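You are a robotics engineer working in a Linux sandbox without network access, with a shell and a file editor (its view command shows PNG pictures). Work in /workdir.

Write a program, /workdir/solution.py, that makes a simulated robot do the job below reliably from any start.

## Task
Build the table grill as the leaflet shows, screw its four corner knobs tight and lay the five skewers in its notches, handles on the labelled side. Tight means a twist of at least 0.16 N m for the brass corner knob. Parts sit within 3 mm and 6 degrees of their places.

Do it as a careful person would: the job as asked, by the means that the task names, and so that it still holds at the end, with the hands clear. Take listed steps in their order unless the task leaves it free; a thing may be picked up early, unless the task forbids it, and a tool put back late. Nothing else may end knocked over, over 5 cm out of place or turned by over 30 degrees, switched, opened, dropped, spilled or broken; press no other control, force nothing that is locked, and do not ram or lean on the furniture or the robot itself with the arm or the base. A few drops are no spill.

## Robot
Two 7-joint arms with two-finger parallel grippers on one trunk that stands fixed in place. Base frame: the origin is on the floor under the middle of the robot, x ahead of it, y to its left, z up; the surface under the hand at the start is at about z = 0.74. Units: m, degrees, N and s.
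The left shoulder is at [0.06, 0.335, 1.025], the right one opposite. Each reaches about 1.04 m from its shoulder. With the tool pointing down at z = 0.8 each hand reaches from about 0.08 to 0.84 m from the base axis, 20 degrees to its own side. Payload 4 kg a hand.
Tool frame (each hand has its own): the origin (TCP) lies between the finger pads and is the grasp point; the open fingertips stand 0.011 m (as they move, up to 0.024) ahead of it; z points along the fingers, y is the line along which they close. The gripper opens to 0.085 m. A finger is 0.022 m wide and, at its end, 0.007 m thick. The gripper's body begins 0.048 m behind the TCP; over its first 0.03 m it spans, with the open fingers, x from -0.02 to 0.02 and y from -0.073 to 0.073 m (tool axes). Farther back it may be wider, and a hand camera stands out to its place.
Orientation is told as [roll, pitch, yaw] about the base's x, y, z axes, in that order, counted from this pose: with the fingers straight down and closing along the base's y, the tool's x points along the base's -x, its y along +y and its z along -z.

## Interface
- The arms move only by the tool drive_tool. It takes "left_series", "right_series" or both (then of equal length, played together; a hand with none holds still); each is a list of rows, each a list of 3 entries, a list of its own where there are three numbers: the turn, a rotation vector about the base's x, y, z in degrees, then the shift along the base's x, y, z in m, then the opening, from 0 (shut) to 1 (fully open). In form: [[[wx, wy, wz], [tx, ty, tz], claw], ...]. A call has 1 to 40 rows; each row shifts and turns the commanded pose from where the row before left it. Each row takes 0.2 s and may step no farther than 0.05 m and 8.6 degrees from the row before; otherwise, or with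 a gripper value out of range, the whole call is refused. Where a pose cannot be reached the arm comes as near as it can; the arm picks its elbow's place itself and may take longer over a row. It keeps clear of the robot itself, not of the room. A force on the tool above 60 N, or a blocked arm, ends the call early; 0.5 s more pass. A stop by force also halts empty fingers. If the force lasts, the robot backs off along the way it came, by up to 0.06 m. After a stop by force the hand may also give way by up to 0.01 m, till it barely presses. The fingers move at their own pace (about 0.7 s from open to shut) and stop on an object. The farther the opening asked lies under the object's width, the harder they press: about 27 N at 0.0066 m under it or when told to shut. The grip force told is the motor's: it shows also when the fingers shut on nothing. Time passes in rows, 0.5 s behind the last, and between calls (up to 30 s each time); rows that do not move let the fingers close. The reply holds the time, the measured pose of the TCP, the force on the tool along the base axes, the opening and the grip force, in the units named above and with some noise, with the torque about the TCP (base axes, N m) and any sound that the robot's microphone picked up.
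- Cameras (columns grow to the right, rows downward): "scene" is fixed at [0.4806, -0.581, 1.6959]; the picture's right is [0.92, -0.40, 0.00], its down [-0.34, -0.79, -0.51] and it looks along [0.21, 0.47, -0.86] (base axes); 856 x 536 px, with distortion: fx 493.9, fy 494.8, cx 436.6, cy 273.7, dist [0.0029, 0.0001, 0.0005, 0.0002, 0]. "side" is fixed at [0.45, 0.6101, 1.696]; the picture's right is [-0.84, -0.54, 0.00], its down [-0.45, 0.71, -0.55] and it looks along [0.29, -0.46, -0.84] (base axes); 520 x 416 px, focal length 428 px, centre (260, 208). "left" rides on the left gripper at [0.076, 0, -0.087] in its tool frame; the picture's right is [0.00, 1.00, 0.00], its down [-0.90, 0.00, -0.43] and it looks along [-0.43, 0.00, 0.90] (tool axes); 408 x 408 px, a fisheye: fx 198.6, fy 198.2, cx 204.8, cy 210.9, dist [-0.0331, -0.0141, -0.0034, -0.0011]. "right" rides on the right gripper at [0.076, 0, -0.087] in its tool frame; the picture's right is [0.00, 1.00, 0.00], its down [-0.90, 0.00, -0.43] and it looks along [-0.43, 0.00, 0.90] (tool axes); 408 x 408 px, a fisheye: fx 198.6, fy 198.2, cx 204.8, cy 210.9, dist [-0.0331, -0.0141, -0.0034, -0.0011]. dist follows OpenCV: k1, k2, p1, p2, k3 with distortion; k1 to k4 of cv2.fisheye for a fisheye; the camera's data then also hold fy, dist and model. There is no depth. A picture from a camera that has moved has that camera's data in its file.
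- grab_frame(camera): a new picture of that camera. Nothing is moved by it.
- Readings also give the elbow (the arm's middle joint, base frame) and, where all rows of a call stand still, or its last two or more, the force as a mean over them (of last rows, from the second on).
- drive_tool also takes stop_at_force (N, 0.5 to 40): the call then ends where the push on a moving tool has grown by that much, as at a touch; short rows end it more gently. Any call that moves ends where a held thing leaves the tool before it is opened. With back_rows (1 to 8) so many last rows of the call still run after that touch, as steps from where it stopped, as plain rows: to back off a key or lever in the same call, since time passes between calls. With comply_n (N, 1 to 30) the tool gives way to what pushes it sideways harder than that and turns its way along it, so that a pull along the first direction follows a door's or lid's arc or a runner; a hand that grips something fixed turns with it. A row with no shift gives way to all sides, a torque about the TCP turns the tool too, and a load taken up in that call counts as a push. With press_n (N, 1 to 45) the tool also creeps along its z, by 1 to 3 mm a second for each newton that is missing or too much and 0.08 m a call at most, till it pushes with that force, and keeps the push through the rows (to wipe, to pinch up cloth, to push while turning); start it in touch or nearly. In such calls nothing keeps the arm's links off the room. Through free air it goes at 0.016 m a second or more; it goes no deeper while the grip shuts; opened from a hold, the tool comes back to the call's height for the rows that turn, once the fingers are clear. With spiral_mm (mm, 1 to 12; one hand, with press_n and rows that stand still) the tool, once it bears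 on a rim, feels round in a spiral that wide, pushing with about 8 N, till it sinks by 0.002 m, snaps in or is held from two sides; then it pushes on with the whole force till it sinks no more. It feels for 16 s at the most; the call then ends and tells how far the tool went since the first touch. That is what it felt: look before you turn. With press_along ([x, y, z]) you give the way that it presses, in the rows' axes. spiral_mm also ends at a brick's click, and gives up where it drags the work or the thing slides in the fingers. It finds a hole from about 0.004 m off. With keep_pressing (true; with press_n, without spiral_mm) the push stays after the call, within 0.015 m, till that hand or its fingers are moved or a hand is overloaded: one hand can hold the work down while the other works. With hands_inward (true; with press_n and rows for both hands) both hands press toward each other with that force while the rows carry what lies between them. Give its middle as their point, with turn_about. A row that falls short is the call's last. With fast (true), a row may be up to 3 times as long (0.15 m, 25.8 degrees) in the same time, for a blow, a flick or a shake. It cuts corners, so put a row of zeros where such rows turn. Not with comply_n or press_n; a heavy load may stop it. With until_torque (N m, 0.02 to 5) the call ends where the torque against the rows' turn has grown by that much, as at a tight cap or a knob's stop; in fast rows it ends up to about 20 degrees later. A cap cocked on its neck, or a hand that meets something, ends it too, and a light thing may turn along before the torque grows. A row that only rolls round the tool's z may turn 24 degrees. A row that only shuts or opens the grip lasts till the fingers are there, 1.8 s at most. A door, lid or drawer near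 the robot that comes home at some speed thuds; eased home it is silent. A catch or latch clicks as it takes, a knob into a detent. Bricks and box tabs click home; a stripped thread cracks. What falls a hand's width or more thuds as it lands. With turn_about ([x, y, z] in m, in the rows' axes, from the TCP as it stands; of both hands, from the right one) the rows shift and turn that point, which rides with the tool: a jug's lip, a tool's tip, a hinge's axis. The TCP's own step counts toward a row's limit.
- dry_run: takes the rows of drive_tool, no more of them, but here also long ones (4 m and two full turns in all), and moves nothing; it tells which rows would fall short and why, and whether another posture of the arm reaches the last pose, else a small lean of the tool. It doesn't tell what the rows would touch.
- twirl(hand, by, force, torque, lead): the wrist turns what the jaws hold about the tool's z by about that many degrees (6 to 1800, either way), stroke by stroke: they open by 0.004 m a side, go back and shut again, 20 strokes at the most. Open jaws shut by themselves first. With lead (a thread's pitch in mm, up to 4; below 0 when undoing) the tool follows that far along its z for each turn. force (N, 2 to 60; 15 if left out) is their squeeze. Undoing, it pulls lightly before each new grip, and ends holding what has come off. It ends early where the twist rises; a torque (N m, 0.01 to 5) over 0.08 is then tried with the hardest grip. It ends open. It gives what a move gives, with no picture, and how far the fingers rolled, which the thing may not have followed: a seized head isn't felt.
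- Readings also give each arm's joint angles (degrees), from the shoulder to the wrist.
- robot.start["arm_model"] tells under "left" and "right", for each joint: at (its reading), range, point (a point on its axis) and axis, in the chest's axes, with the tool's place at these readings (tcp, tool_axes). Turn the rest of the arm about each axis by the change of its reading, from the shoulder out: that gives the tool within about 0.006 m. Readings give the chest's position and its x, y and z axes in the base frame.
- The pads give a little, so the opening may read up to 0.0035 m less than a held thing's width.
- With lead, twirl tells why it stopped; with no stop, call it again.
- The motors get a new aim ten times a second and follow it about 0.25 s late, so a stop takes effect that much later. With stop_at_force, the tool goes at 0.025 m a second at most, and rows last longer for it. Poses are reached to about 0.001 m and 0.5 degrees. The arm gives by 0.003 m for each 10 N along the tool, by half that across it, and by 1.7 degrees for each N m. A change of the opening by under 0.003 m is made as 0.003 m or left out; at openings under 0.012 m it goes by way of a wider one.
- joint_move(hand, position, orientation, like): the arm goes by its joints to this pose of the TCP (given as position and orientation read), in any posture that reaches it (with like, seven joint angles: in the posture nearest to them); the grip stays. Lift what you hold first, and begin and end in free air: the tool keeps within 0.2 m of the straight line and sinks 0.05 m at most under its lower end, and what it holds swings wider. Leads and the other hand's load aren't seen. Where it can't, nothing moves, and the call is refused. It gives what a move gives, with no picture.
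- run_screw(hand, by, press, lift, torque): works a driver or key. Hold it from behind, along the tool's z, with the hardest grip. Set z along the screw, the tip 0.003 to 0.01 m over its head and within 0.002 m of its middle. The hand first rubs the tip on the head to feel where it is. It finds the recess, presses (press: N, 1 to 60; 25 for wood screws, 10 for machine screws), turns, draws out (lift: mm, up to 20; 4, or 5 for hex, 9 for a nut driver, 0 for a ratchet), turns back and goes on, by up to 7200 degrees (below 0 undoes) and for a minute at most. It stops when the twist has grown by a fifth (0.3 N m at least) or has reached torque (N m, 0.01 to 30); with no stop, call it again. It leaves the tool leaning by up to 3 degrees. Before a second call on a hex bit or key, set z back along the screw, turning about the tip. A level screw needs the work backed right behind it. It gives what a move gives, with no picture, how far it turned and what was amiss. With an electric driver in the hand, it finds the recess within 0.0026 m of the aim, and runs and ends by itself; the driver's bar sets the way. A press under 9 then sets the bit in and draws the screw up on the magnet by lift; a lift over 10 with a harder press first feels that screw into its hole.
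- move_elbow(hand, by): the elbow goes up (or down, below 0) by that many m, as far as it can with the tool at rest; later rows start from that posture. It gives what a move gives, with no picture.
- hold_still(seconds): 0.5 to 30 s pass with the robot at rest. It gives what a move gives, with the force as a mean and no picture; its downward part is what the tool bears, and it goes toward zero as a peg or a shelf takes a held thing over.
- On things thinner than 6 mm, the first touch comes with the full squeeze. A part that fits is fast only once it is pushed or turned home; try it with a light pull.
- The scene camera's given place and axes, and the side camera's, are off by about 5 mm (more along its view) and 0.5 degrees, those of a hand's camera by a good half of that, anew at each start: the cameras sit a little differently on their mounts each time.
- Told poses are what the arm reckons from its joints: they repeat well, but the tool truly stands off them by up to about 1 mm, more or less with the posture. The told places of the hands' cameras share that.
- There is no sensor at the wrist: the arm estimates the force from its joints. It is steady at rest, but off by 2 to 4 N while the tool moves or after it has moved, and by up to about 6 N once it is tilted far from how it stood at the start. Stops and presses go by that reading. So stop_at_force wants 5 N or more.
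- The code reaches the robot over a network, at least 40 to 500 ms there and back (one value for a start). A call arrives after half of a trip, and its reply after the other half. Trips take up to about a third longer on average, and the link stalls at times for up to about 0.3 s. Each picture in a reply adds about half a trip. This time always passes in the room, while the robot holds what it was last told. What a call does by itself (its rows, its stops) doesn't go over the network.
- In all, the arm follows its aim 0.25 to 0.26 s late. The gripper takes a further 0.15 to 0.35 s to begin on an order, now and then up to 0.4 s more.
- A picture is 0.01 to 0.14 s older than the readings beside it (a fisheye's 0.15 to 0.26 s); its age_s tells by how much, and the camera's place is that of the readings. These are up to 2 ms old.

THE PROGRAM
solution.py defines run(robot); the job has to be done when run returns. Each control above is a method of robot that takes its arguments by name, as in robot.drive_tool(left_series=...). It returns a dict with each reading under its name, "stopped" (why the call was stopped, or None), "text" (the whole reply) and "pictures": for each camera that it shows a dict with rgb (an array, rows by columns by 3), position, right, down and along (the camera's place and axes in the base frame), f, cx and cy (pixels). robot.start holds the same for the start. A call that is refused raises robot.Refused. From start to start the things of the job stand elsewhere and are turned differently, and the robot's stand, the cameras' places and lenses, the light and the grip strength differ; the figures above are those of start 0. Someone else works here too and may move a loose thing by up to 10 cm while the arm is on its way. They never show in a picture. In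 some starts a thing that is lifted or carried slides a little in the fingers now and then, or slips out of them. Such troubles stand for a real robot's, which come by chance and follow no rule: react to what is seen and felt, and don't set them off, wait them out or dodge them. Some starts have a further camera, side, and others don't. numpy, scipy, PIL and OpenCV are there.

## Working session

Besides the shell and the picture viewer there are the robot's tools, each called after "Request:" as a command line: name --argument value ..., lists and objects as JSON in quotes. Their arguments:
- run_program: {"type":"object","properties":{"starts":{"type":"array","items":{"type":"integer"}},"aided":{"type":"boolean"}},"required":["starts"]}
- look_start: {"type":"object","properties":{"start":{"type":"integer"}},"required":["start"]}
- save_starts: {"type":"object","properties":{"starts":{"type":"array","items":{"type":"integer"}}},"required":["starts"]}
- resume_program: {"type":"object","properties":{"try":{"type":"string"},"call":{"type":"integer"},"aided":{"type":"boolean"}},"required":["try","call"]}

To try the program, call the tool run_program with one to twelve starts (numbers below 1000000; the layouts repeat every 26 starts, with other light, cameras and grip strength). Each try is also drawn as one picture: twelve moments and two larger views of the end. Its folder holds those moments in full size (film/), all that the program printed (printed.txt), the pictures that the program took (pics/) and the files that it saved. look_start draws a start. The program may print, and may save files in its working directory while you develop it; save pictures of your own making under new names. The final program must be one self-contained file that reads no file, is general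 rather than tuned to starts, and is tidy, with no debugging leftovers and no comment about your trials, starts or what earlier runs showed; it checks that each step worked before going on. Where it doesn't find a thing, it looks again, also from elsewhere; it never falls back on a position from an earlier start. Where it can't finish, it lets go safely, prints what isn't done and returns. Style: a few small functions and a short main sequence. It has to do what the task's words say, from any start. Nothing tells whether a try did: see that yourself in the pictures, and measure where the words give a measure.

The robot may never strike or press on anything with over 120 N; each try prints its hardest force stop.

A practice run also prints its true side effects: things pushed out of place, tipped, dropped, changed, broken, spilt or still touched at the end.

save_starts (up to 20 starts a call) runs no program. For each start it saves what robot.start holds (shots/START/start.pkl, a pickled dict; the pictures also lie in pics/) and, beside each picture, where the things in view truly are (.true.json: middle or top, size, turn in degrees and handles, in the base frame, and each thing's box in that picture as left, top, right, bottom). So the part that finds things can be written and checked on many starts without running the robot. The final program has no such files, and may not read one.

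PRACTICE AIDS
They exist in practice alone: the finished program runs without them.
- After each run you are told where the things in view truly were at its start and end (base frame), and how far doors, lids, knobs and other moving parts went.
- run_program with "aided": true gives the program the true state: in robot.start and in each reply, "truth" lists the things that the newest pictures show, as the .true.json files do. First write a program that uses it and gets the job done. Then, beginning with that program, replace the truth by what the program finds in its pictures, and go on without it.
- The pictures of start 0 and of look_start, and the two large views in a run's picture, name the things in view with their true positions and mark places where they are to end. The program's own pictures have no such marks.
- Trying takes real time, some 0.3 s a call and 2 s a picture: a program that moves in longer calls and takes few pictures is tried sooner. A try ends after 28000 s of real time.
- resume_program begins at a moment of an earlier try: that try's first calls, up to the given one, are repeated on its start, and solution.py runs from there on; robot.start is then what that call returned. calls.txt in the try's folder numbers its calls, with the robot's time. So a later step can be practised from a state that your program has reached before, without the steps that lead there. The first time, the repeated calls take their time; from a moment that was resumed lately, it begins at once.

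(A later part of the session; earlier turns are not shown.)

Request:
run_program --starts '[0,1,4,11,7,18]' --aided true

```text
start 0: the program ran to its end; ended at 654 s after 150 calls; force stops 0; side effects: none; picture: runs/020_start0/film.png
truly, at the start (base frame, m): notched grill wall middle [0.67, 0.245, 0.778], turned 0.0 degrees; grill end wall middle [0.562, 0.093, 0.761], turned -115.0 degrees; cast charcoal grate middle [0.62, 0.429, 0.754], turned 28.0 degrees; notched grill wall middle [0.67, 0.297, 0.778], turned 0.0 degrees; grill end wall middle [0.546, -0.06, 0.761], turned 114.0 degrees; cast charcoal grate middle [0.928, 0.384, 0.754], turned 109.0 degrees; dark-handled skewer middle [0.7, -0.177, 0.76], turned -90.0 degrees; dark-handled skewer middle [0.7, -0.221, 0.76], turned -90.0 degrees; dark-handled skewer middle [0.7, -0.265, 0.76], turned -90.0 degrees; dark-handled skewer middle [0.7, -0.309, 0.76], turned -90.0 degrees; dark-handled skewer middle [0.656, -0.418, 0.745], turned -70.0 degrees; brass corner knob middle [0.492, -0.363, 0.752], turned -129.0 degrees; brass corner knob middle [0.54, -0.207, 0.752], turned -166.0 degrees; brass corner knob middle [0.877, -0.113, 0.752], turned -56.0 degrees; brass corner knob middle [0.542, -0.335, 0.752], turned -87.0 degrees; table grill pan middle [0.705, 0.035, 0.801], turned -90.0 degrees
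truly, at the end (base frame, m): notched grill wall middle [0.67, 0.245, 0.778], turned 0.0 degrees; grill end wall middle [0.562, 0.093, 0.761], turned -115.0 degrees; cast charcoal grate middle [0.62, 0.429, 0.754], turned 28.0 degrees; notched grill wall middle [0.67, 0.297, 0.778], turned 0.0 degrees; grill end wall middle [0.546, -0.06, 0.761], turned 114.0 degrees; cast charcoal grate middle [0.928, 0.384, 0.754], turned 109.0 degrees; dark-handled skewer middle [0.7, -0.177, 0.76], turned -90.0 degrees; dark-handled skewer middle [0.7, -0.221, 0.76], turned -90.0 degrees; dark-handled skewer middle [0.7, -0.265, 0.76], turned -90.0 degrees; dark-handled skewer middle [0.7, -0.309, 0.76], turned -90.0 degrees; dark-handled skewer middle [0.656, -0.418, 0.745], turned -70.0 degrees; brass corner knob middle [0.639, -0.095, 0.862], turned 170.0 degrees; brass corner knob middle [0.64, 0.165, 0.862], turned 136.0 degrees; brass corner knob middle [0.877, -0.113, 0.752], turned -56.0 degrees; brass corner knob middle [0.542, -0.335, 0.752], turned -87.0 degrees

start 1: the program ran to its end; ended at 552 s after 167 calls; force stops 0; side effects: none; picture: runs/020_start1/film.png
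truly, at the start (base frame, m): notched grill wall middle [0.67, 0.195, 0.778], turned 0.0 degrees; grill end wall middle [0.541, 0.065, 0.778], turned -90.0 degrees; cast charcoal grate middle [0.591, 0.38, 0.754], turned -10.0 degrees; notched grill wall middle [0.67, 0.247, 0.778], turned 0.0 degrees; grill end wall middle [0.525, -0.186, 0.747], turned 86.0 degrees; cast charcoal grate middle [0.751, 0.37, 0.754], turned -163.0 degrees; dark-handled skewer middle [0.7, -0.227, 0.76], turned -90.0 degrees; dark-handled skewer middle [0.7, -0.271, 0.76], turned -90.0 degrees; dark-handled skewer middle [0.7, -0.315, 0.76], turned -90.0 degrees; dark-handled skewer middle [0.7, -0.359, 0.76], turned -90.0 degrees; dark-handled skewer middle [0.763, -0.48, 0.745], turned 128.0 degrees; brass corner knob middle [0.586, -0.106, 0.752], turned -139.0 degrees; brass corner knob middle [0.581, -0.166, 0.752], turned -54.0 degrees; brass corner knob middle [0.515, -0.343, 0.752], turned 164.0 degrees; brass corner knob middle [0.565, -0.49, 0.752], turned 97.0 degrees; table grill pan middle [0.705, -0.015, 0.801], turned -90.0 degrees
truly, at the end (base frame, m): notched grill wall middle [0.67, 0.195, 0.778], turned 0.0 degrees; grill end wall middle [0.541, 0.065, 0.778], turned -90.0 degrees; cast charcoal grate middle [0.591, 0.38, 0.754], turned -10.0 degrees; notched grill wall middle [0.67, 0.247, 0.778], turned 0.0 degrees; grill end wall middle [0.525, -0.186, 0.747], turned 86.0 degrees; cast charcoal grate middle [0.751, 0.37, 0.754], turned -163.0 degrees; dark-handled skewer middle [0.7, -0.227, 0.76], turned -90.0 degrees; dark-handled skewer middle [0.7, -0.271, 0.76], turned -90.0 degrees; dark-handled skewer middle [0.7, -0.315, 0.76], turned -90.0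 degrees; dark-handled skewer middle [0.7, -0.359, 0.76], turned -90.0 degrees; dark-handled skewer middle [0.763, -0.48, 0.745], turned 128.0 degrees; brass corner knob middle [0.586, -0.106, 0.752], turned -139.0 degrees; brass corner knob middle [0.581, -0.166, 0.752], turned -54.0 degrees; brass corner knob middle [0.771, -0.145, 0.867], turned -146.0 degrees; brass corner knob middle [0.77, 0.115, 0.862], turned -138.0 degrees

start 4: the program crashed; ended at 163 s after 82 calls; force stops 0; side effects: mg knob3 is still touched; picture: runs/020_start4/film.png
truly, at the start (base frame, m): notched grill wall middle [0.67, 0.245, 0.778], turned 0.0 degrees; grill end wall middle [0.552, 0.082, 0.761], turned 142.0 degrees; cast charcoal grate middle [0.583, 0.407, 0.754], turned 95.0 degrees; notched grill wall middle [0.67, 0.297, 0.778], turned 0.0 degrees; grill end wall middle [0.541, -0.045, 0.778], turned -90.0 degrees; cast charcoal grate middle [0.921, 0.434, 0.754], turned -91.0 degrees; dark-handled skewer middle [0.7, -0.177, 0.76], turned -90.0 degrees; dark-handled skewer middle [0.7, -0.221, 0.76], turned -90.0 degrees; dark-handled skewer middle [0.7, -0.265, 0.76], turned -90.0 degrees; dark-handled skewer middle [0.7, -0.309, 0.76], turned -90.0 degrees; dark-handled skewer middle [0.7, -0.353, 0.76], turned -90.0 degrees; brass corner knob middle [0.737, -0.129, 0.752], turned 79.0 degrees; brass corner knob middle [0.878, -0.29, 0.752], turned -9.0 degrees; brass corner knob middle [0.649, -0.406, 0.752], turned 110.0 degrees; brass corner knob middle [0.536, -0.257, 0.752], turned 6.0 degrees; table grill pan middle [0.705, 0.035, 0.801], turned -90.0 degrees
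truly, at the end (base frame, m): notched grill wall middle [0.67, 0.245, 0.778], turned 0.0 degrees; grill end wall middle [0.552, 0.082, 0.761], turned 142.0 degrees; cast charcoal grate middle [0.583, 0.407, 0.754], turned 95.0 degrees; notched grill wall middle [0.67, 0.297, 0.778], turned 0.0 degrees; grill end wall middle [0.541, -0.045, 0.778], turned -90.0 degrees; cast charcoal grate middle [0.921, 0.434, 0.754], turned -91.0 degrees; dark-handled skewer middle [0.7, -0.177, 0.76], turned -90.0 degrees; dark-handled skewer middle [0.7, -0.221, 0.76], turned -90.0 degrees; dark-handled skewer middle [0.7, -0.265, 0.76], turned -90.0 degrees; dark-handled skewer middle [0.7, -0.309, 0.76], turned -90.0 degrees; dark-handled skewer middle [0.7, -0.353, 0.76], turned -90.0 degrees; brass corner knob middle [0.737, -0.129, 0.752], turned 79.0 degrees; brass corner knob middle [0.878, -0.29, 0.752], turned -9.0 degrees; brass corner knob middle [0.649, -0.406, 0.752], turned 110.0 degrees; brass corner knob middle [0.77, 0.165, 0.868], turned -45.0 degrees; table grill pan middle [0.705, 0.035, 0.801], turned -90.0 degrees
Traceback (most recent call last):
  File "solution.py", line 1723, in run
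    knob(0, by_strokes, 16); knob(1, by_strokes, 16, half=30, tq=0.2)
    ~~~~^^^^^^^^^^^^^^^^^^^
  File "solution.py", line 1715, in knob
    try: f(shop, t, *a, **k)
         ~^^^^^^^^^^^^^^^^^^
  File "solution.py", line 1694, in by_strokes
    arm.drive(arm.rows(arm.pose[None], 1) * (total > 0) + arm.rows(Pose.join([arm.pose, arc(base, centre, at, half, 22)]), 1), fast=True)
              ~~~~~~~~~~~~~~~~~~~~~~~~~~~~^~~~~~~~~~~~~
TypeError: can't multiply sequence by non-int of type 'numpy.bool'

start 11: the program crashed; ended at 245 s after 109 calls; force stops 0; side effects: mg knob3 is still touched; picture: runs/020_start11/film.png
truly, at the start (base frame, m): notched grill wall middle [0.67, 0.195, 0.778], turned 0.0 degrees; grill end wall middle [0.541, 0.065, 0.778], turned -90.0 degrees; cast charcoal grate middle [0.608, 0.396, 0.754], turned 178.0 degrees; notched grill wall middle [0.67, 0.247, 0.778], turned 0.0 degrees; grill end wall middle [0.541, -0.095, 0.778], turned -90.0 degrees; cast charcoal grate middle [0.903, 0.42, 0.754], turned 80.0 degrees; dark-handled skewer middle [0.677, -0.201, 0.745], turned 92.0 degrees; dark-handled skewer middle [0.7, -0.271, 0.76], turned -90.0 degrees; dark-handled skewer middle [0.7, -0.315, 0.76], turned -90.0 degrees; dark-handled skewer middle [0.7, -0.359, 0.76], turned -90.0 degrees; dark-handled skewer middle [0.7, -0.403, 0.76], turned -90.0 degrees; brass corner knob middle [0.718, -0.514, 0.752], turned -179.0 degrees; brass corner knob middle [0.595, -0.136, 0.752], turned -173.0 degrees; brass corner knob middle [0.808, -0.463, 0.752], turned 154.0 degrees; brass corner knob middle [0.579, -0.454, 0.752], turned 129.0 degrees; table grill pan middle [0.705, -0.015, 0.801], turned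 -90.0 degrees
truly, at the end (base frame, m): notched grill wall middle [0.67, 0.195, 0.778], turned 0.0 degrees; grill end wall middle [0.541, 0.065, 0.778], turned -90.0 degrees; cast charcoal grate middle [0.608, 0.396, 0.754], turned 178.0 degrees; notched grill wall middle [0.67, 0.247, 0.778], turned 0.0 degrees; grill end wall middle [0.541, -0.095, 0.778], turned -90.0 degrees; cast charcoal grate middle [0.903, 0.42, 0.754], turned 80.0 degrees; dark-handled skewer middle [0.677, -0.201, 0.745], turned 92.0 degrees; dark-handled skewer middle [0.7, -0.271, 0.76], turned -90.0 degrees; dark-handled skewer middle [0.7, -0.315, 0.76], turned -90.0 degrees; dark-handled skewer middle [0.7, -0.359, 0.76], turned -90.0 degrees; dark-handled skewer middle [0.7, -0.403, 0.76], turned -90.0 degrees; brass corner knob middle [0.737, -0.502, 0.752], turned -44.0 degrees; brass corner knob middle [0.595, -0.136, 0.752], turned -173.0 degrees; brass corner knob middle [0.808, -0.463, 0.752], turned 154.0 degrees; brass corner knob middle [0.64, 0.115, 0.868], turned 132.0 degrees; table grill pan middle [0.705, -0.015, 0.801], turned -90.0 degrees
147 s: no clear way for the left arm
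Traceback (most recent call last):
  File "solution.py", line 1725, in run
    knob(2, by_strokes, 0, half=60); knob(3, by_strokes, 0, half=60, tq=0.25)
    ~~~~^^^^^^^^^^^^^^^^^^^^^^^^^^^
  File "solution.py", line 1715, in knob
    try: f(shop, t, *a, **k)
         ~^^^^^^^^^^^^^^^^^^
  File "solution.py", line 1694, in by_strokes
    arm.drive(arm.rows(arm.pose[None], 1) * (total > 0) + arm.rows(Pose.join([arm.pose, arc(base, centre, at, half, 22)]), 1), fast=True)
              ~~~~~~~~~~~~~~~~~~~~~~~~~~~~^~~~~~~~~~~~~
TypeError: can't multiply sequence by non-int of type 'numpy.bool'

start 7: the program ran to its end; ended at 1108 s after 684 calls; force stops 0; side effects: none; picture: runs/020_start7/film.png
truly, at the start (base frame, m): notched grill wall middle [0.72, 0.195, 0.778], turned 0.0 degrees; grill end wall middle [0.61, 0.108, 0.761], turned 82.0 degrees; cast charcoal grate middle [0.607, 0.421, 0.754], turned -153.0 degrees; notched grill wall middle [0.72, 0.247, 0.778], turned 0.0 degrees; grill end wall middle [0.61, -0.134, 0.751], turned 88.0 degrees; cast charcoal grate middle [0.83, 0.354, 0.754], turned 45.0 degrees; dark-handled skewer middle [0.75, -0.227, 0.76], turned -90.0 degrees; dark-handled skewer middle [0.75, -0.271, 0.76], turned -90.0 degrees; dark-handled skewer middle [0.75, -0.315, 0.76], turned -90.0 degrees; dark-handled skewer middle [0.75, -0.359, 0.76], turned -90.0 degrees; dark-handled skewer middle [0.75, -0.403, 0.76], turned -90.0 degrees; brass corner knob middle [0.836, -0.538, 0.752], turned -64.0 degrees; brass corner knob middle [0.605, -0.459, 0.752], turned -110.0 degrees; brass corner knob middle [0.679, -0.459, 0.752], turned -40.0 degrees; brass corner knob middle [0.581, -0.289, 0.752],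 turned -123.0 degrees; table grill pan middle [0.755, -0.015, 0.801], turned -90.0 degrees
truly, at the end (base frame, m): notched grill wall middle [0.817, 0.006, 0.815], turned -71.0 degrees; grill end wall middle [0.61, 0.108, 0.761], turned 82.0 degrees; cast charcoal grate middle [0.607, 0.421, 0.754], turned -153.0 degrees; notched grill wall middle [0.694, -0.037, 0.815], turned -71.0 degrees; grill end wall middle [0.61, -0.134, 0.751], turned 88.0 degrees; cast charcoal grate middle [0.807, 0.437, 0.754], turned 46.0 degrees; dark-handled skewer middle [0.764, -0.105, 0.842], turned -71.0 degrees; dark-handled skewer middle [0.74, -0.054, 0.844], turned -52.0 degrees; dark-handled skewer middle [0.736, -0.023, 0.842], turned -71.0 degrees; dark-handled skewer middle [0.722, 0.019, 0.842], turned -71.0 degrees; dark-handled skewer middle [0.707, 0.061, 0.842], turned -71.0 degrees; brass corner knob middle [0.836, -0.538, 0.752], turned -64.0 degrees; brass corner knob middle [0.605, -0.459, 0.752], turned -110.0 degrees; brass corner knob middle [0.679, -0.459, 0.752], turned -40.0 degrees; brass corner knob middle [0.581, -0.289, 0.752], turned -123.0 degrees
563 s: the skewer is not where it was
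1029 s: the skewer is not where it was

start 18: the program ran to its end; ended at 906 s after 592 calls; force stops 0; side effects: none; picture: runs/020_start18/film.png
truly, at the start (base frame, m): notched grill wall middle [0.67, 0.195, 0.778], turned 0.0 degrees; grill end wall middle [0.506, 0.113, 0.747], turned -91.0 degrees; cast charcoal grate middle [0.617, 0.429, 0.754], turned 48.0 degrees; notched grill wall middle [0.67, 0.247, 0.778], turned 0.0 degrees; grill end wall middle [0.557, -0.165, 0.751], turned 83.0 degrees; cast charcoal grate middle [0.91, 0.294, 0.754], turned -38.0 degrees; dark-handled skewer middle [0.826, 0.05, 0.745], turned -170.0 degrees; dark-handled skewer middle [0.7, -0.271, 0.76], turned -90.0 degrees; dark-handled skewer middle [0.633, -0.468, 0.745], turned 87.0 degrees; dark-handled skewer middle [0.7, -0.359, 0.76], turned -90.0 degrees; dark-handled skewer middle [0.7, -0.403, 0.76], turned -90.0 degrees; brass corner knob middle [0.596, -0.136, 0.752], turned -127.0 degrees; brass corner knob middle [0.578, -0.021, 0.752], turned 54.0 degrees; brass corner knob middle [0.515, -0.346, 0.752], turned -160.0 degrees; brass corner knob middle [0.545, -0.261, 0.752], turned 159.0 degrees; table grill pan middle [0.705, -0.015, 0.801], turned -90.0 degrees
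truly, at the end (base frame, m): notched grill wall middle [0.77, -0.015, 0.815], turned 90.0 degrees; grill end wall middle [0.506, 0.113, 0.747], turned -91.0 degrees; cast charcoal grate middle [0.617, 0.429, 0.754], turned 48.0 degrees; notched grill wall middle [0.64, -0.015, 0.815], turned -90.0 degrees; grill end wall middle [0.557, -0.165, 0.751], turned 83.0 degrees; cast charcoal grate middle [0.91, 0.294, 0.754], turned -38.0 degrees; dark-handled skewer middle [0.685, -0.06, 0.842], turned -90.0 degrees; dark-handled skewer middle [0.686, -0.015, 0.842], turned -90.0 degrees; dark-handled skewer middle [0.683, -0.103, 0.842], turned -90.0 degrees; dark-handled skewer middle [0.684, 0.029, 0.842], turned -90.0 degrees; dark-handled skewer middle [0.664, 0.071, 0.844], turned -92.0 degrees; brass corner knob middle [0.596, -0.136, 0.752], turned -127.0 degrees; brass corner knob middle [0.578, -0.021, 0.752], turned 54.0 degrees; brass corner knob middle [0.515, -0.346, 0.752], turned -160.0 degrees; brass corner knob middle [0.545, -0.261, 0.752], turned 159.0 degrees
116 s: the right arm stopped short: stopped in row 34 (right hand): the arm was blocked; the commanded pose is now the measured one
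```

```bash
cd /workdir; cat tmp/old.txt tmp/new.txt | cut -c1-200; for s in 0 1; do echo == $s; grep -v "travel\|found\|\[ *[0-9-]\.[0-9] .*\]$" runs/020_start$s/log.txt | cut -c1-700; done
```

```text
2 B2 0.42 F [191.  79.   2.] 0.15 | L  3/1 1/0 | E  2/0 1/0 | G  1/1 6/90 | K  1/0 2/0 1/0 1/0 | S  134/91 1/6 8/5 3/1 1/1 t19
3 B1 0.37 F [227. -82.  -1.] 0.15 | L  0/0 1/0 | E  1/0 1/1 | G  2/1 2/2 | K  0/0 1/0 1/0 2/0 | S  1/4 3/9 2/7 14/7 2/6 t16
6 B1 0.41 F [216. -52.   4.] 0.13 | L  1/0 1/0 | E  1/0 1/0 | G  1/1 14/8 | K  1/0 1/0 0/0 1/0 | S  1/1 2/3 5/0 3/2 3/1 t17
19 B0 0.25 F [ 188. -106.    4.] 0.19 | L  1/1 2/0 | E  1/2 0/1 | G  3/3 2/1 | K  1/0 1/0 1/0 1/0 | S  3/1 2/1 3/1 5/3 3/7 t19
10 B2 0.36 F [184.   1.   6.] 0.09 | L  3/1 1/1 | E  1/1 1/0 | G  1/1 1/1 | K  1/0 1/0 2/0 0/0 | S  2/5 5/4 4/1 5/3 4/1 t22
13 B1 0.42 F [157. 113.   4.] 0.15 | L  1/0 1/0 | E  3/0 0/1 | G  1/0 12/1 | K  2/0 1/0 1/0 42/0 | S  10/5 1/1 3/2 2/1 3/1 t17
16 B1 0.42 F [187.  33.   5.] 0.13 | L  0/1 1/0 | E  0/3 0/0 | G  1/2 10/6 | K  1/0 0/0 1/0 1/0 | S  1/1 2/2 9/2 3/1 4/2 t15
18 B0 0.46 F [235.  -3.   3.] 0.14 | L  3/0 1/0 | E  11/6 2/6 | G  1/1 2/1 | K  1/0 2/0 1/0 0/0 | S  1/1 4/1 2/3 3/1 2/0 t18
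22 B2 0.46 F [199.  88.   5.] 0.13 | L  3/1 1/0 | E  13/30T3 1/1 | G  2/1 22/4 | K  2/0 1/0 1/0 3/0 | S MISSING 2/1 2/3 1/7 1/1 t21
23 B0 0.41 F [221.  21.   3.] 0.14 | L  1/0 1/0 | E  10/27 1/1 | G  12/1 1/1 | K  1/0 1/0 2/0 1/0 | S  2/4 2/1 2/6 4/7 1/6 t19
24 B1 0.45 F [157. -90.   5.] 0.17 | L  1/0 2/1 | E  13/37T1 1/1 | G  2/2 1/1 | K  1/0 1/0 2/0 1/0 | S  2/0 1/2 1/0 2/1 1/3 t17
2 B1 0.42 F [191.  80.   2.] 0.16 | L  2/1 11/6 | E  2/0 1/0 | G  1/2 3/2 | K  1/0 2/0 1/0 1/0 | S  134/89 3/10 1/5 3/0 9/6 t23
3 B1 0.37 F [227. -81.  -1.] 0.15 | L  0/0 1/0 | E  1/0 1/1 | G  10/3 2/2 | K  0/0 1/0 1/0 2/0 | S  1/3 3/9 2/7 14/7 2/6 t20
6 B1 0.41 F [220. -51.   3.] 0.12 | L  1/0 1/0 | E  5/5 1/0 | G  1/1 3/5 | K  1/0 1/0 0/0 1/0 | S  1/1 2/3 3/1 3/1 5/1 t21
19 B1 0.25 F [ 188. -105.    4.] 0.19 | L  4/1 1/1 | E  2/2 0/1 | G  9/3 2/1 | K  1/0 1/0 1/0 1/0 | S  3/1 3/1 4/2 4/2 2/1 t39
10 B3 0.36 F [187.   1.   6.] 0.09 | L  3/1 1/1 | E  1/1 1/0 | G  1/1 1/1 | K  1/0 1/0 2/0 1/0 | S  2/5 4/1 1/0 5/0 2/4 t42
13 B1 0.42 F [157. 112.   4.] 0.15 | L  1/0 1/0 | E  3/0 0/1 | G  1/0 1/1 | K  2/0 2/0 1/0 48/0 | S  1/1 3/2 11/3 3/1 4/2 t17
16 B1 0.42 F [188.  33.   4.] 0.12 | L  0/1 1/0 | E  1/3 0/0 | G  1/1 7/2 | K  0/0 0/0 1/0 1/0 | S MISSING 3/1 2/4 1/1 3/8 t16
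18 B0 0.46 F [236.  -4.   3.] 0.14 | L  3/0 1/0 | E  11/6 2/6 | G  1/1 2/1 | K  1/0 2/0 0/0 1/0 | S  2/0 4/1 4/1 2/3 2/0 t19
22 B1 0.46 F [198.  87.   6.] 0.13 | L  3/0 1/0 | E  11/31T1 1/1 | G  11/2 22/6 | K  1/0 1/0 1/0 2/0 | S MISSING 3/1 2/2 2/7 1/1 t21
23 B0 0.41 F [221.  21.   3.] 0.14 | L  1/0 1/0 | E  9/29 1/1 | G  1/4 1/1 | K  2/0 1/0 2/0 1/0 | S  2/4 2/1 3/6 3/6 1/9 t18
24 B1 0.45 F [157. -90.   5.] 0.17 | L  1/0 2/1 | E  0/1 1/1 | G  2/2 1/1 | K  1/0 1/0 2/0 1/0 | S  2/0 1/2 1/1 2/1 1/9 t17
== 0
  66 c 14 p20     long wall [0.5]
  66 c 26 p20 plan knob left 0.7 True [ 540. -206.  752.] lean 10 slant 0
  93 c 27 p22   refined 0.69 0.71 0.00 knob [ 539. -206.  752.] err [-1.3  1.1 -0.3] yaw 0.0 tilt 0.0/0.0
  93 c 27 p22 plan knob left 0.7 True [ 539. -206.  752.] lean 10 slant 0
  95 c 27 p23   refined 0.79 0.73 0.00 knob [ 540. -206.  752.] err [-0.   1.1 -0.2] yaw 0.0 tilt 0.0/0.0
 103 c 27 p23   gap 0.024 short [-0.   0.2  0.8  0.1  0.1 -0.2]
 115 c 28 p25     pan 0.60 pan [705.  35. 801.] err [-0.5 -0.1 -0. ] yaw -0.1 tilt 0.0/0.0
 115 c 28 p25   slid [-0.1  0.1  1.4  0.   0.  -0. ] 0.52
 115 c 28 p25   held knob [640. 166. 886.] err [-0.2 -0.2  1.7] yaw 0.0 tilt 0.2/0.0
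 115 c 28 p25   line up 0.015 [-0.8  0.2  2.4 -0.   0.2  0.2]
 119 c 28 p27     pan 0.59 pan [704.  35. 801.] err [-0.5 -0.4 -0. ] yaw -0.1 tilt 0.0/0.0
 119 c 29 p27   slid [-0.6 -0.5 -1.7  0.   0.  -0. ] 0.55
 119 c 29 p27   held knob [639. 164. 882.] err [-0.7 -0.9 -0.2] yaw 0.0 tilt 0.3/0.0
 124 c 29 p27   knob height 0.00023700578234064906
 134 c 29 p30     pan 0.61 pan [705.  35. 801.] err [-0.5 -0.3 -0. ] yaw -0.2 tilt 0.0/0.0
 134 c 30 p30   refined 0.54 0.61 0.00 knob [641. 166. 867.] err [ 0.7  1.3 -1.3] yaw 0.0 tilt 0.3/0.0
 134 c 30 p30 misfit knob 0.47
 134 c 30 p30 approach left 0.17116791655316504 0.0
 191 c 30 p30 twirl {'by': 720, 'force': 15, 'torque': 0.2} off [-0.   0.2 -2. ] [  -0.8   -0.3 -179.7] gap 0.0356 [-1.2, 53.0, -39.0, 63.9, 31.8, 72.5, 145.5] fingers rolled: 720.0 | strokes: 5 [([0.64, 0.165, 0.866], 134.0, 0)]
 249 c 30 p30 twirl {'by': 720, 'force': 15, 'torque': 0.2} off [-0.   0.2 -4.1] [   0.    -0.9 -179.7] gap 0.0351 [-1.1, 53.3, -38.6, 63.3, 31.0, 72.8, 146.1] fingers rolled: 720.0 | strokes: 5 [([0.64, 0.165, 0.864], 135.0, 0)]
 314 c 30 p30 twirl {'by': 720, 'force': 15, 'torque': 0.2} off [-0.2 -0.5 -6.2] [ -0.8   1.2 115. ] gap 0.0356 [4.2, 50.1, -24.2, 64.1, 18.4, 69.0, 88.2] fingers rolled: 685.0 | strokes: 6 | stopped: the twist at the wrist rose to the torque asked for [([0.64, 0.165, 0.862], 139.0, 0)]
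 325 c 30 p30 twirl {'by': 90, 'force': 15, 'torque': 0.2} off [-0.  -0.2 -6.4] [ -0.9   0.9 119.3] gap 0.0351 [4.0, 50.5, -25.1, 63.6, 19.3, 69.7, 92.0] fingers rolled: 2.0 | strokes: 2 | stopped: the twist at the wrist rose to the torque asked for [([0.64, 0.165, 0.862], 136.0, 0)]
 328 c 30 p30 plan knob right 0.6 True [ 490. -362.  753.] lean 10 slant 0
 337 c 31 p32   refined 0.66 0.71 0.00 knob [ 491. -363.  751.] err [-1.1  0.  -0.7] yaw 0.0 tilt 0.0/0.0
 337 c 31 p32 plan knob right 0.8 True [ 491. -363.  752.] lean 10 slant 0
 341 c 31 p33   refined 0.69 0.70 0.00 knob [ 491. -362.  752.] err [-1.4  0.8 -0.2] yaw 0.0 tilt 0.0/0.0
 360 c 32 p35     pan 0.59 pan [705.  35. 801.] err [-0.1 -0.1 -0. ] yaw -0.1 tilt 0.0/0.0
 360 c 32 p35   slid [ 0.1 -0.4 -0.5  0.  -0.   0. ] 0.55
 360 c 32 p35   held knob [639. -95. 884.] err [-0.9  0.3 -0.5] yaw 0.0 tilt 0.5/1.0
 360 c 32 p35   line up 0.015 [-0.6 -0.3  0.3  0.5 -0.  -0.5]
 365 c 32 p35   knob height -0.00023233213500117866
 374 c 33 p38     pan 0.56 pan [705.  35. 801.] err [ 0.2 -0.1 -0. ] yaw -0.1 tilt 0.0/0.0
 374 c 34 p38   refined 0.62 0.65 0.00 knob [640. -95. 867.] err [ 0. -0. -1.] yaw 0.0 tilt 0.3/0.0
 374 c 34 p38 misfit knob 0.36
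 374 c 34 p38 approach right 0.1994049205030508 0.0
 583 c 34 p38 twirl {'by': 90, 'force': 15, 'torque': 0.3} off [-0.4 -0.8 -4.1] [-0.3 -0.7 86.2] gap 0.0356 [29.3, 51.8, 18.1, 57.1, -15.2, 73.6, -99.7] fingers rolled: 90.0 | strokes: 3 [([0.64, -0.095, 0.862], 171.0, 0)]
 598 c 34 p38 twirl {'by': 90, 'force': 15, 'torque': 0.45} off [-0.3 -1.2 -3.9] [ -0.4  -0.6 115.8] gap 0.0356 [31.8, 52.3, 24.4, 57.4, -20.3, 74.4, -126.4] fingers rolled: 90.0 | strokes: 2 [([0.64, -0.095, 0.862], 171.0, 0)]
 633 c 34 p38 twirl {'by': 90, 'force': 15, 'torque': 1.0} off [-0.7 -1.6 -3.5] [ -0.6  -0.2 114.8] gap 0.0356 [31.9, 52.2, 24.2, 57.4, -19.7, 74.4, -125.7] fingers rolled: 90.0 | strokes: 2 [([0.639, -0.095, 0.862], 171.0, 0)]
 647 c 34 p38 twirl {'by': 90, 'force': 15, 'torque': 1.5} off [-0.7 -0.9 -3.2] [ -0.9  -0.1 144.9] gap 0.0356 [34.3, 53.2, 30.5, 57.1, -24.8, 75.9, -153.2] fingers rolled: 90.0 | strokes: 2 [([0.639, -0.095, 0.862], 170.0, 0)]
== 1
  41 c  4 p10   elbow right [0.4421, -0.382, 1.1931]
  50 c  4 p13   elbow right [0.158, 0.0302, 1.219]
  73 c 26 p20 plan knob right 1.5 True [ 564. -489.  753.] lean 32 slant 0
 101 c 26 p22   refined 0.69 0.73 0.00 knob [ 564. -491.  752.] err [-0.9 -1.1 -0.3] yaw 0.0 tilt 0.0/0.0
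 101 c 26 p22 plan knob right 1.6 True [ 564. -491.  752.] lean 32 slant 0
 105 c 27 p23   refined 0.84 0.76 0.00 knob [ 565. -490.  752.] err [ 0.2 -0.2 -0.3] yaw 0.0 tilt 0.0/0.0
 126 c 28 p25     pan 0.68 pan [705. -15. 801.] err [ 0.1 -0.4 -0. ] yaw -0.1 tilt 0.0/0.0
 126 c 28 p25   slid [-1.2 -0.2  1.9  0.  -0.   0. ] 0.68
 126 c 28 p25   held knob [770. 114. 885.] err [ 0.  -1.7  2.1] yaw 0.0 tilt 0.3/0.0
 130 c 28 p27     pan 0.65 pan [705. -15. 801.] err [ 0.2 -0.3 -0. ] yaw -0.0 tilt 0.0/0.0
 130 c 29 p27   slid [-0.7 -0.1  0.3 -0.   0.  -0. ] 0.69
 130 c 29 p27   held knob [771. 115. 884.] err [ 0.7 -1.4  2. ] yaw 0.0 tilt 0.3/0.0
 130 c 29 p27   line up 0.015 [-0.5  0.1  0.7 -0.3  0.1 -0.2]
 135 c 29 p27   knob height 0.0025026546543081007
 141 c 29 p27   knob height 0.0019026546543080558
 151 c 29 p30     pan 0.63 pan [705. -16. 801.] err [-0.1 -0.6 -0. ] yaw 0.0 tilt 0.0/0.0
 151 c 29 p30   refined 0.57 0.67 0.00 knob [770. 115. 866.] err [ 0.2 -0.5 -1.9] yaw 0.0 tilt 1.6/0.0
 151 c 29 p30 misfit knob 0.60
 151 c 29 p30 approach left 1.5546277710322607 10.0
 259 c 30 p30 twirl {'by': 180, 'force': 15, 'torque': 0.2} off [ 1.   0.  -4.6] [-1.3  0.1  0.4] gap 0.0355 [15.8, 62.5, -0.2, 33.4, -2.0, 74.1, 5.0] fingers rolled: 180.0 | strokes: 3 [([0.77, 0.115, 0.866], 24.0, 0)]
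 413 c 30 p30 plan knob right 1.0 True [ 515. -342.  752.] lean 16 slant 0
 422 c 31 p32   refined 0.71 0.74 0.00 knob [ 515. -342.  752.] err [-0.5  0.8 -0.4] yaw 0.0 tilt 0.0/0.0
 422 c 31 p32 plan knob right 1.0 True [ 515. -342.  752.] lean 16 slant 0
 428 c 31 p33   refined 0.84 0.77 0.00 knob [ 515. -342.  751.] err [-0.3  0.8 -0.5] yaw 0.0 tilt 0.0/0.0
 448 c 32 p35     pan 0.68 pan [705. -16. 801.] err [-0.3 -0.7 -0. ] yaw -0.1 tilt 0.0/0.0
 448 c 33 p35   slid [-1.7 -0.1  0.2 -0.   0.  -0. ] 0.64
 448 c 33 p35   held knob [ 771. -145.  884.] err [ 0.7 -0.4 -0.6] yaw 0.0 tilt 0.4/0.0
 454 c 33 p35   knob height 0.00014451269456594584
 464 c 33 p38     pan 0.69 pan [705. -16. 801.] err [-0.2 -1.  -0. ] yaw -0.1 tilt 0.0/0.0
 464 c 33 p38   refined 0.58 0.64 0.00 knob [ 770. -146.  867.] err [-0.3 -1.  -1.1] yaw 0.0 tilt 0.2/0.0
 464 c 33 p38 misfit knob 0.38
 464 c 33 p38 approach right 0.38272329844151376 15.999999999999996
 479 c 34 p38 twirl {'by': 90, 'force': 15, 'torque': 0.2} off [ 0.  -0.6  1.1] [-0.  -0.3 89.8] gap 0.0360 [12.8, 54.2, -2.0, 51.4, -0.2, 58.7, -83.6] fingers rolled: 90.0 | strokes: 2 [([0.77, -0.145, 0.868], -177.0, 0)]
 487 c 34 p38 twirl {'by': 90, 'force': 15, 'torque': 0.2} off [ 0.  -0.4  2.1] [  0.   -0.1 179.9] gap 0.0377 [22.1, 54.7, 22.1, 52.3, -23.4, 60.5, -162.3] fingers rolled: 90.0 | strokes: 2 [([0.77, -0.145, 0.868], 96.0, 0)]
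 546 c 34 p38 twirl {'by': 90, 'force': 15, 'torque': 0.2} off [-4.1  0.1 13.9] [ -0.    0.7 119.5] gap 0.0000 [19.4, 52.7, 13.8, 53.1, -14.5, 59.3, -106.6] fingers rolled: 60.0 | strokes: 1 | stopped: the grip shut on nothing [([0.771, -0.145, 0.867], -146.0, 0)]
```

```bash
cd /workdir && grep -h "twirl\|approach" runs/020_start[01]/log.txt | sed 's/\[[-0-9., ]*\] fingers/ /; s/.force.: 15, //' | cut -c1-260; grep -v "travel\|found" runs/020_start11/log.txt | tail -32 | cut -c1-200
```

```text
 134 c 30 p30 approach left 0.17116791655316504 0.0
 191 c 30 p30 twirl {'by': 720, 'torque': 0.2} off [-0.   0.2 -2. ] [  -0.8   -0.3 -179.7] gap 0.0356   rolled: 720.0 | strokes: 5 [([0.64, 0.165, 0.866], 134.0, 0)]
 249 c 30 p30 twirl {'by': 720, 'torque': 0.2} off [-0.   0.2 -4.1] [   0.    -0.9 -179.7] gap 0.0351   rolled: 720.0 | strokes: 5 [([0.64, 0.165, 0.864], 135.0, 0)]
 314 c 30 p30 twirl {'by': 720, 'torque': 0.2} off [-0.2 -0.5 -6.2] [ -0.8   1.2 115. ] gap 0.0356   rolled: 685.0 | strokes: 6 | stopped: the twist at the wrist rose to the torque asked for [([0.64, 0.165, 0.862], 139.0, 0)]
 325 c 30 p30 twirl {'by': 90, 'torque': 0.2} off [-0.  -0.2 -6.4] [ -0.9   0.9 119.3] gap 0.0351   rolled: 2.0 | strokes: 2 | stopped: the twist at the wrist rose to the torque asked for [([0.64, 0.165, 0.862], 136.0, 0)]
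 374 c 34 p38 approach right 0.1994049205030508 0.0
 441 c 34 p38 twirl {'by': 720, 'torque': 0.2} off [-0.6 -0.9 -1.4] [ 0.2 -0.4  0. ] gap 0.0356   rolled: 720.0 | strokes: 6 [([0.64, -0.095, 0.866], 167.0, 0)]
 500 c 34 p38 twirl {'by': 720, 'torque': 0.2} off [-0.1 -1.3 -2.9] [ 0.2 -0.5  0.2] gap 0.0356   rolled: 720.0 | strokes: 6 [([0.64, -0.095, 0.864], 166.0, 0)]
 566 c 34 p38 twirl {'by': 720, 'torque': 0.2} off [-0.2 -0.9 -3.9] [ 0.2 -0.8 -8.9] gap 0.0356   rolled: 693.0 | strokes: 7 | stopped: the twist at the wrist rose to the torque asked for [([0.64, -0.095, 0.862], 173.0, 0)]
 583 c 34 p38 twirl {'by': 90, 'torque': 0.3} off [-0.4 -0.8 -4.1] [-0.3 -0.7 86.2] gap 0.0356   rolled: 90.0 | strokes: 3 [([0.64, -0.095, 0.862], 171.0, 0)]
 598 c 34 p38 twirl {'by': 90, 'torque': 0.45} off [-0.3 -1.2 -3.9] [ -0.4  -0.6 115.8] gap 0.0356   rolled: 90.0 | strokes: 2 [([0.64, -0.095, 0.862], 171.0, 0)]
 612 c 34 p38 twirl {'by': 90, 'torque': 0.7} off [ 0.7 -0.6 -3.9] [ -1.   -0.4 145.3] gap 0.0356   rolled: 90.0 | strokes: 2 [([0.64, -0.095, 0.862], 171.0, 0)]
 633 c 34 p38 twirl {'by': 90, 'torque': 1.0} off [-0.7 -1.6 -3.5] [ -0.6  -0.2 114.8] gap 0.0356   rolled: 90.0 | strokes: 2 [([0.639, -0.095, 0.862], 171.0, 0)]
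 647 c 34 p38 twirl {'by': 90, 'torque': 1.5} off [-0.7 -0.9 -3.2] [ -0.9  -0.1 144.9] gap 0.0356   rolled: 90.0 | strokes: 2 [([0.639, -0.095, 0.862], 170.0, 0)]
 151 c 29 p30 approach left 1.5546277710322607 10.0
 182 c 30 p30 twirl {'by': 180, 'torque': 0.2} off [ 1.3 -0.2 -1.2] [-0.7 -0.2 -0.1] gap 0.0365   rolled: 180.0 | strokes: 3 [([0.77, 0.115, 0.868], 26.0, 0)]
 202 c 30 p30 twirl {'by': 180, 'torque': 0.2} off [ 0.5  0.1 -1.8] [-0.4 -0.3  0. ] gap 0.0355   rolled: 180.0 | strokes: 3 [([0.77, 0.115, 0.867], -156.0, 0)]
 220 c 30 p30 twirl {'by': 180, 'torque': 0.2} off [ 1.2 -0.2 -3.2] [-0.8 -0.1 -0.1] gap 0.0355   rolled: 180.0 | strokes: 3 [([0.77, 0.115, 0.867], 25.0, 0)]
 240 c 30 p30 twirl {'by': 180, 'torque': 0.2} off [ 1.1  0.  -3.9] [-1.1  0.2  0.4] gap 0.0353   rolled: 180.0 | strokes: 3 [([0.77, 0.115, 0.866], -156.0, 0)]
 259 c 30 p30 twirl {'by': 180, 'torque': 0.2} off [ 1.   0.  -4.6] [-1.3  0.1  0.4] gap 0.0355   rolled: 180.0 | strokes: 3 [([0.77, 0.115, 0.866], 24.0, 0)]
 279 c 30 p30 twirl {'by': 180, 'torque': 0.2} off [ 0.8 -0.1 -5. ] [-1.5 -0.1  0.3] gap 0.0355   rolled: 180.0 | strokes: 3 [([0.77, 0.115, 0.865], -156.0, 0)]
 299 c 30 p30 twirl {'by': 180, 'torque': 0.2} off [ 0.5  0.2 -5.6] [-1.6 -0.   0.8] gap 0.0355   rolled: 180.0 | strokes: 3 [([0.77, 0.115, 0.865], 23.0, 0)]
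 319 c 30 p30 twirl {'by': 180, 'torque': 0.2} off [ 0.4  0.3 -6.3] [-1.9 -0.   1. ] gap 0.0355   rolled: 180.0 | strokes: 3 [([0.77, 0.115, 0.864], -157.0, 0)]
 339 c 30 p30 twirl {'by': 180, 'torque': 0.2} off [ 0.5 -0.2 -6.8] [-2.2  0.1  0.8] gap 0.0355   rolled: 180.0 | strokes: 3 [([0.77, 0.115, 0.864], 23.0, 0)]
 359 c 30 p30 twirl {'by': 180, 'torque': 0.2} off [ 0.3  0.5 -7.1] [-2.  -0.1  1.4] gap 0.0355   rolled: 180.0 | strokes: 3 [([0.77, 0.115, 0.863], -157.0, 0)]
 378 c 30 p30 twirl {'by': 180, 'torque': 0.2} off [ 0.8  0.4 -7.5] [-2.4  0.1  0.9] gap 0.0355   rolled: 180.0 | strokes: 3 [([0.77, 0.115, 0.863], 23.0, 0)]
 398 c 30 p30 twirl {'by': 180, 'torque': 0.2} off [ 0.2  0.6 -8.1] [-2.4  0.1  0.5] gap 0.0355   rolled: 180.0 | strokes: 3 [([0.77, 0.115, 0.862], -134.0, 0)]
 411 c 30 p30 twirl {'by': 180, 'torque': 0.2} off [ 0.5  0.4 -7.9] [-2.2  0.5 12.2] gap 0.0365   rolled: 2.0 | strokes: 2 | stopped: the twist at the wrist rose to the torque asked for [([0.77, 0.115, 0.862], -138.0, 0)]
 464 c 33 p38 approach right 0.38272329844151376 15.999999999999996
 479 c 34 p38 twirl {'by': 90, 'torque': 0.2} off [ 0.  -0.6  1.1] [-0.  -0.3 89.8] gap 0.0360   rolled: 90.0 | strokes: 2 [([0.77, -0.145, 0.868], -177.0, 0)]
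 487 c 34 p38 twirl {'by': 90, 'torque': 0.2} off [ 0.  -0.4  2.1] [  0.   -0.1 179.9] gap 0.0377   rolled: 90.0 | strokes: 2 [([0.77, -0.145, 0.868], 96.0, 0)]
 508 c 34 p38 twirl {'by': 90, 'torque': 0.2} off [-0.1 -0.6  3.3] [  0.2   0.5 149.8] gap 0.0360   rolled: 90.0 | strokes: 2 [([0.77, -0.145, 0.868], 6.0, 0)]
 522 c 34 p38 twirl {'by': 90, 'torque': 0.2} off [-0.9 -0.3  3.6] [  0.2   0.9 179.6] gap 0.0367   rolled: 90.0 | strokes: 2 [([0.77, -0.145, 0.867], -83.0, 0)]
 546 c 34 p38 twirl {'by': 90, 'torque': 0.2} off [-4.1  0.1 13.9] [ -0.    0.7 119.5] gap 0.0000   rolled: 60.0 | strokes: 1 | stopped: the grip shut on nothing [([0.771, -0.145, 0.867], -146.0, 0)]
  94 c 22 p20     knob [0.7 0.6 0.1 0.1]
  94 c 22 p20     knob [0.6 0.1 0. ]
  94 c 22 p20     skewer [ 0.6  0.6  0.6  0.5 -0.2]
  94 c 23 p20     skewer [ 0.6  0.6  0.5 -0.2]
  94 c 23 p20     skewer [ 0.6  0.5 -0.2]
  94 c 23 p20     skewer [ 0.5 -0.2]
  94 c 24 p20     skewer [ 0.6  0.6 -0.1 -0.2]
  94 c 25 p20 plan knob right 0.7 True [ 719. -513.  752.] lean 16 slant 0
 124 c 25 p22   refined 0.71 0.69 0.00 knob [ 718. -514.  752.] err [ 0.4 -0.2 -0.3] yaw 0.0 tilt 0.0/0.0
 124 c 25 p22 plan knob right 0.7 True [ 718. -514.  752.] lean 16 slant 0
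 130 c 26 p23   refined 0.81 0.73 0.00 knob [ 718. -514.  752.] err [-0.2  0.4 -0.3] yaw 0.0 tilt 0.0/0.0
 139 c 26 p23   gap 0.0236 short [-0.2  1.4 -0.1  0.1  0.   0.1]
 147 c 27 p23 !! 147 s: no clear way for the left arm
 160 c 27 p23 plan knob right 0.8 True [ 580. -454.  752.] lean 16 slant 0
 166 c 28 p25   refined 0.69 0.65 0.00 knob [ 579. -454.  751.] err [ 0.3  0.3 -0.9] yaw 0.0 tilt 0.0/0.0
 166 c 28 p25 plan knob right 0.9 True [ 579. -454.  751.] lean 16 slant 0
 172 c 28 p26   refined 0.81 0.69 0.00 knob [ 579. -454.  752.] err [-0.4  0.  -0.4] yaw 0.0 tilt 0.0/0.0
 182 c 28 p26   gap 0.0236 short [ 0.7  1.2  0.9 -0.4  0.2  0.1]
 197 c 29 p28     pan 0.73 pan [705. -15. 801.] err [-0.3  0.  -0. ] yaw 0.1 tilt 0.0/0.0
 197 c 29 p28   slid [-0.7 -0.4 -0.  -0.  -0.   0. ] 0.64
 197 c 29 p28   held knob [642. 115. 884.] err [ 0.  -0.3  0.8] yaw 0.0 tilt 0.5/1.0
 197 c 29 p28   line up 0.015 [ 2.4 -1.   0.5 -0.  -0.5 -0.2]
 203 c 30 p30     pan 0.74 pan [705. -15. 801.] err [-0.4  0.2 -0. ] yaw 0.0 tilt 0.0/0.0
 203 c 30 p30   slid [-1.  -0.3 -0.1 -0.   0.  -0. ] 0.61
 203 c 30 p30   held knob [640. 116. 883.] err [0.4 0.5 0.4] yaw 0.0 tilt 0.3/0.0
 203 c 30 p30   line up 0.015 [ 1.   0.2  0.2  0.3 -0.  -0.2]
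 211 c 30 p30   knob height 0.0009930319461008974
 223 c 31 p33     pan 0.69 pan [705. -15. 801.] err [-0.4  0.2 -0. ] yaw 0.1 tilt 0.0/0.0
 223 c 31 p33   refined 0.58 0.64 0.00 knob [639. 115. 868.] err [-0.7  0.2 -0.3] yaw 0.0 tilt 0.2/0.0
 223 c 31 p33 misfit knob 0.15
 223 c 31 p33 approach left 0.18617311142774967 0.0
 244 c 31 p33 stroke 120 tot 120 gap 0.0236 0.0236 [-0.06, -0.03, -0.03] [-0.03, -0.32, 0.09] [-0.5, 2.3, -2.0]  
```

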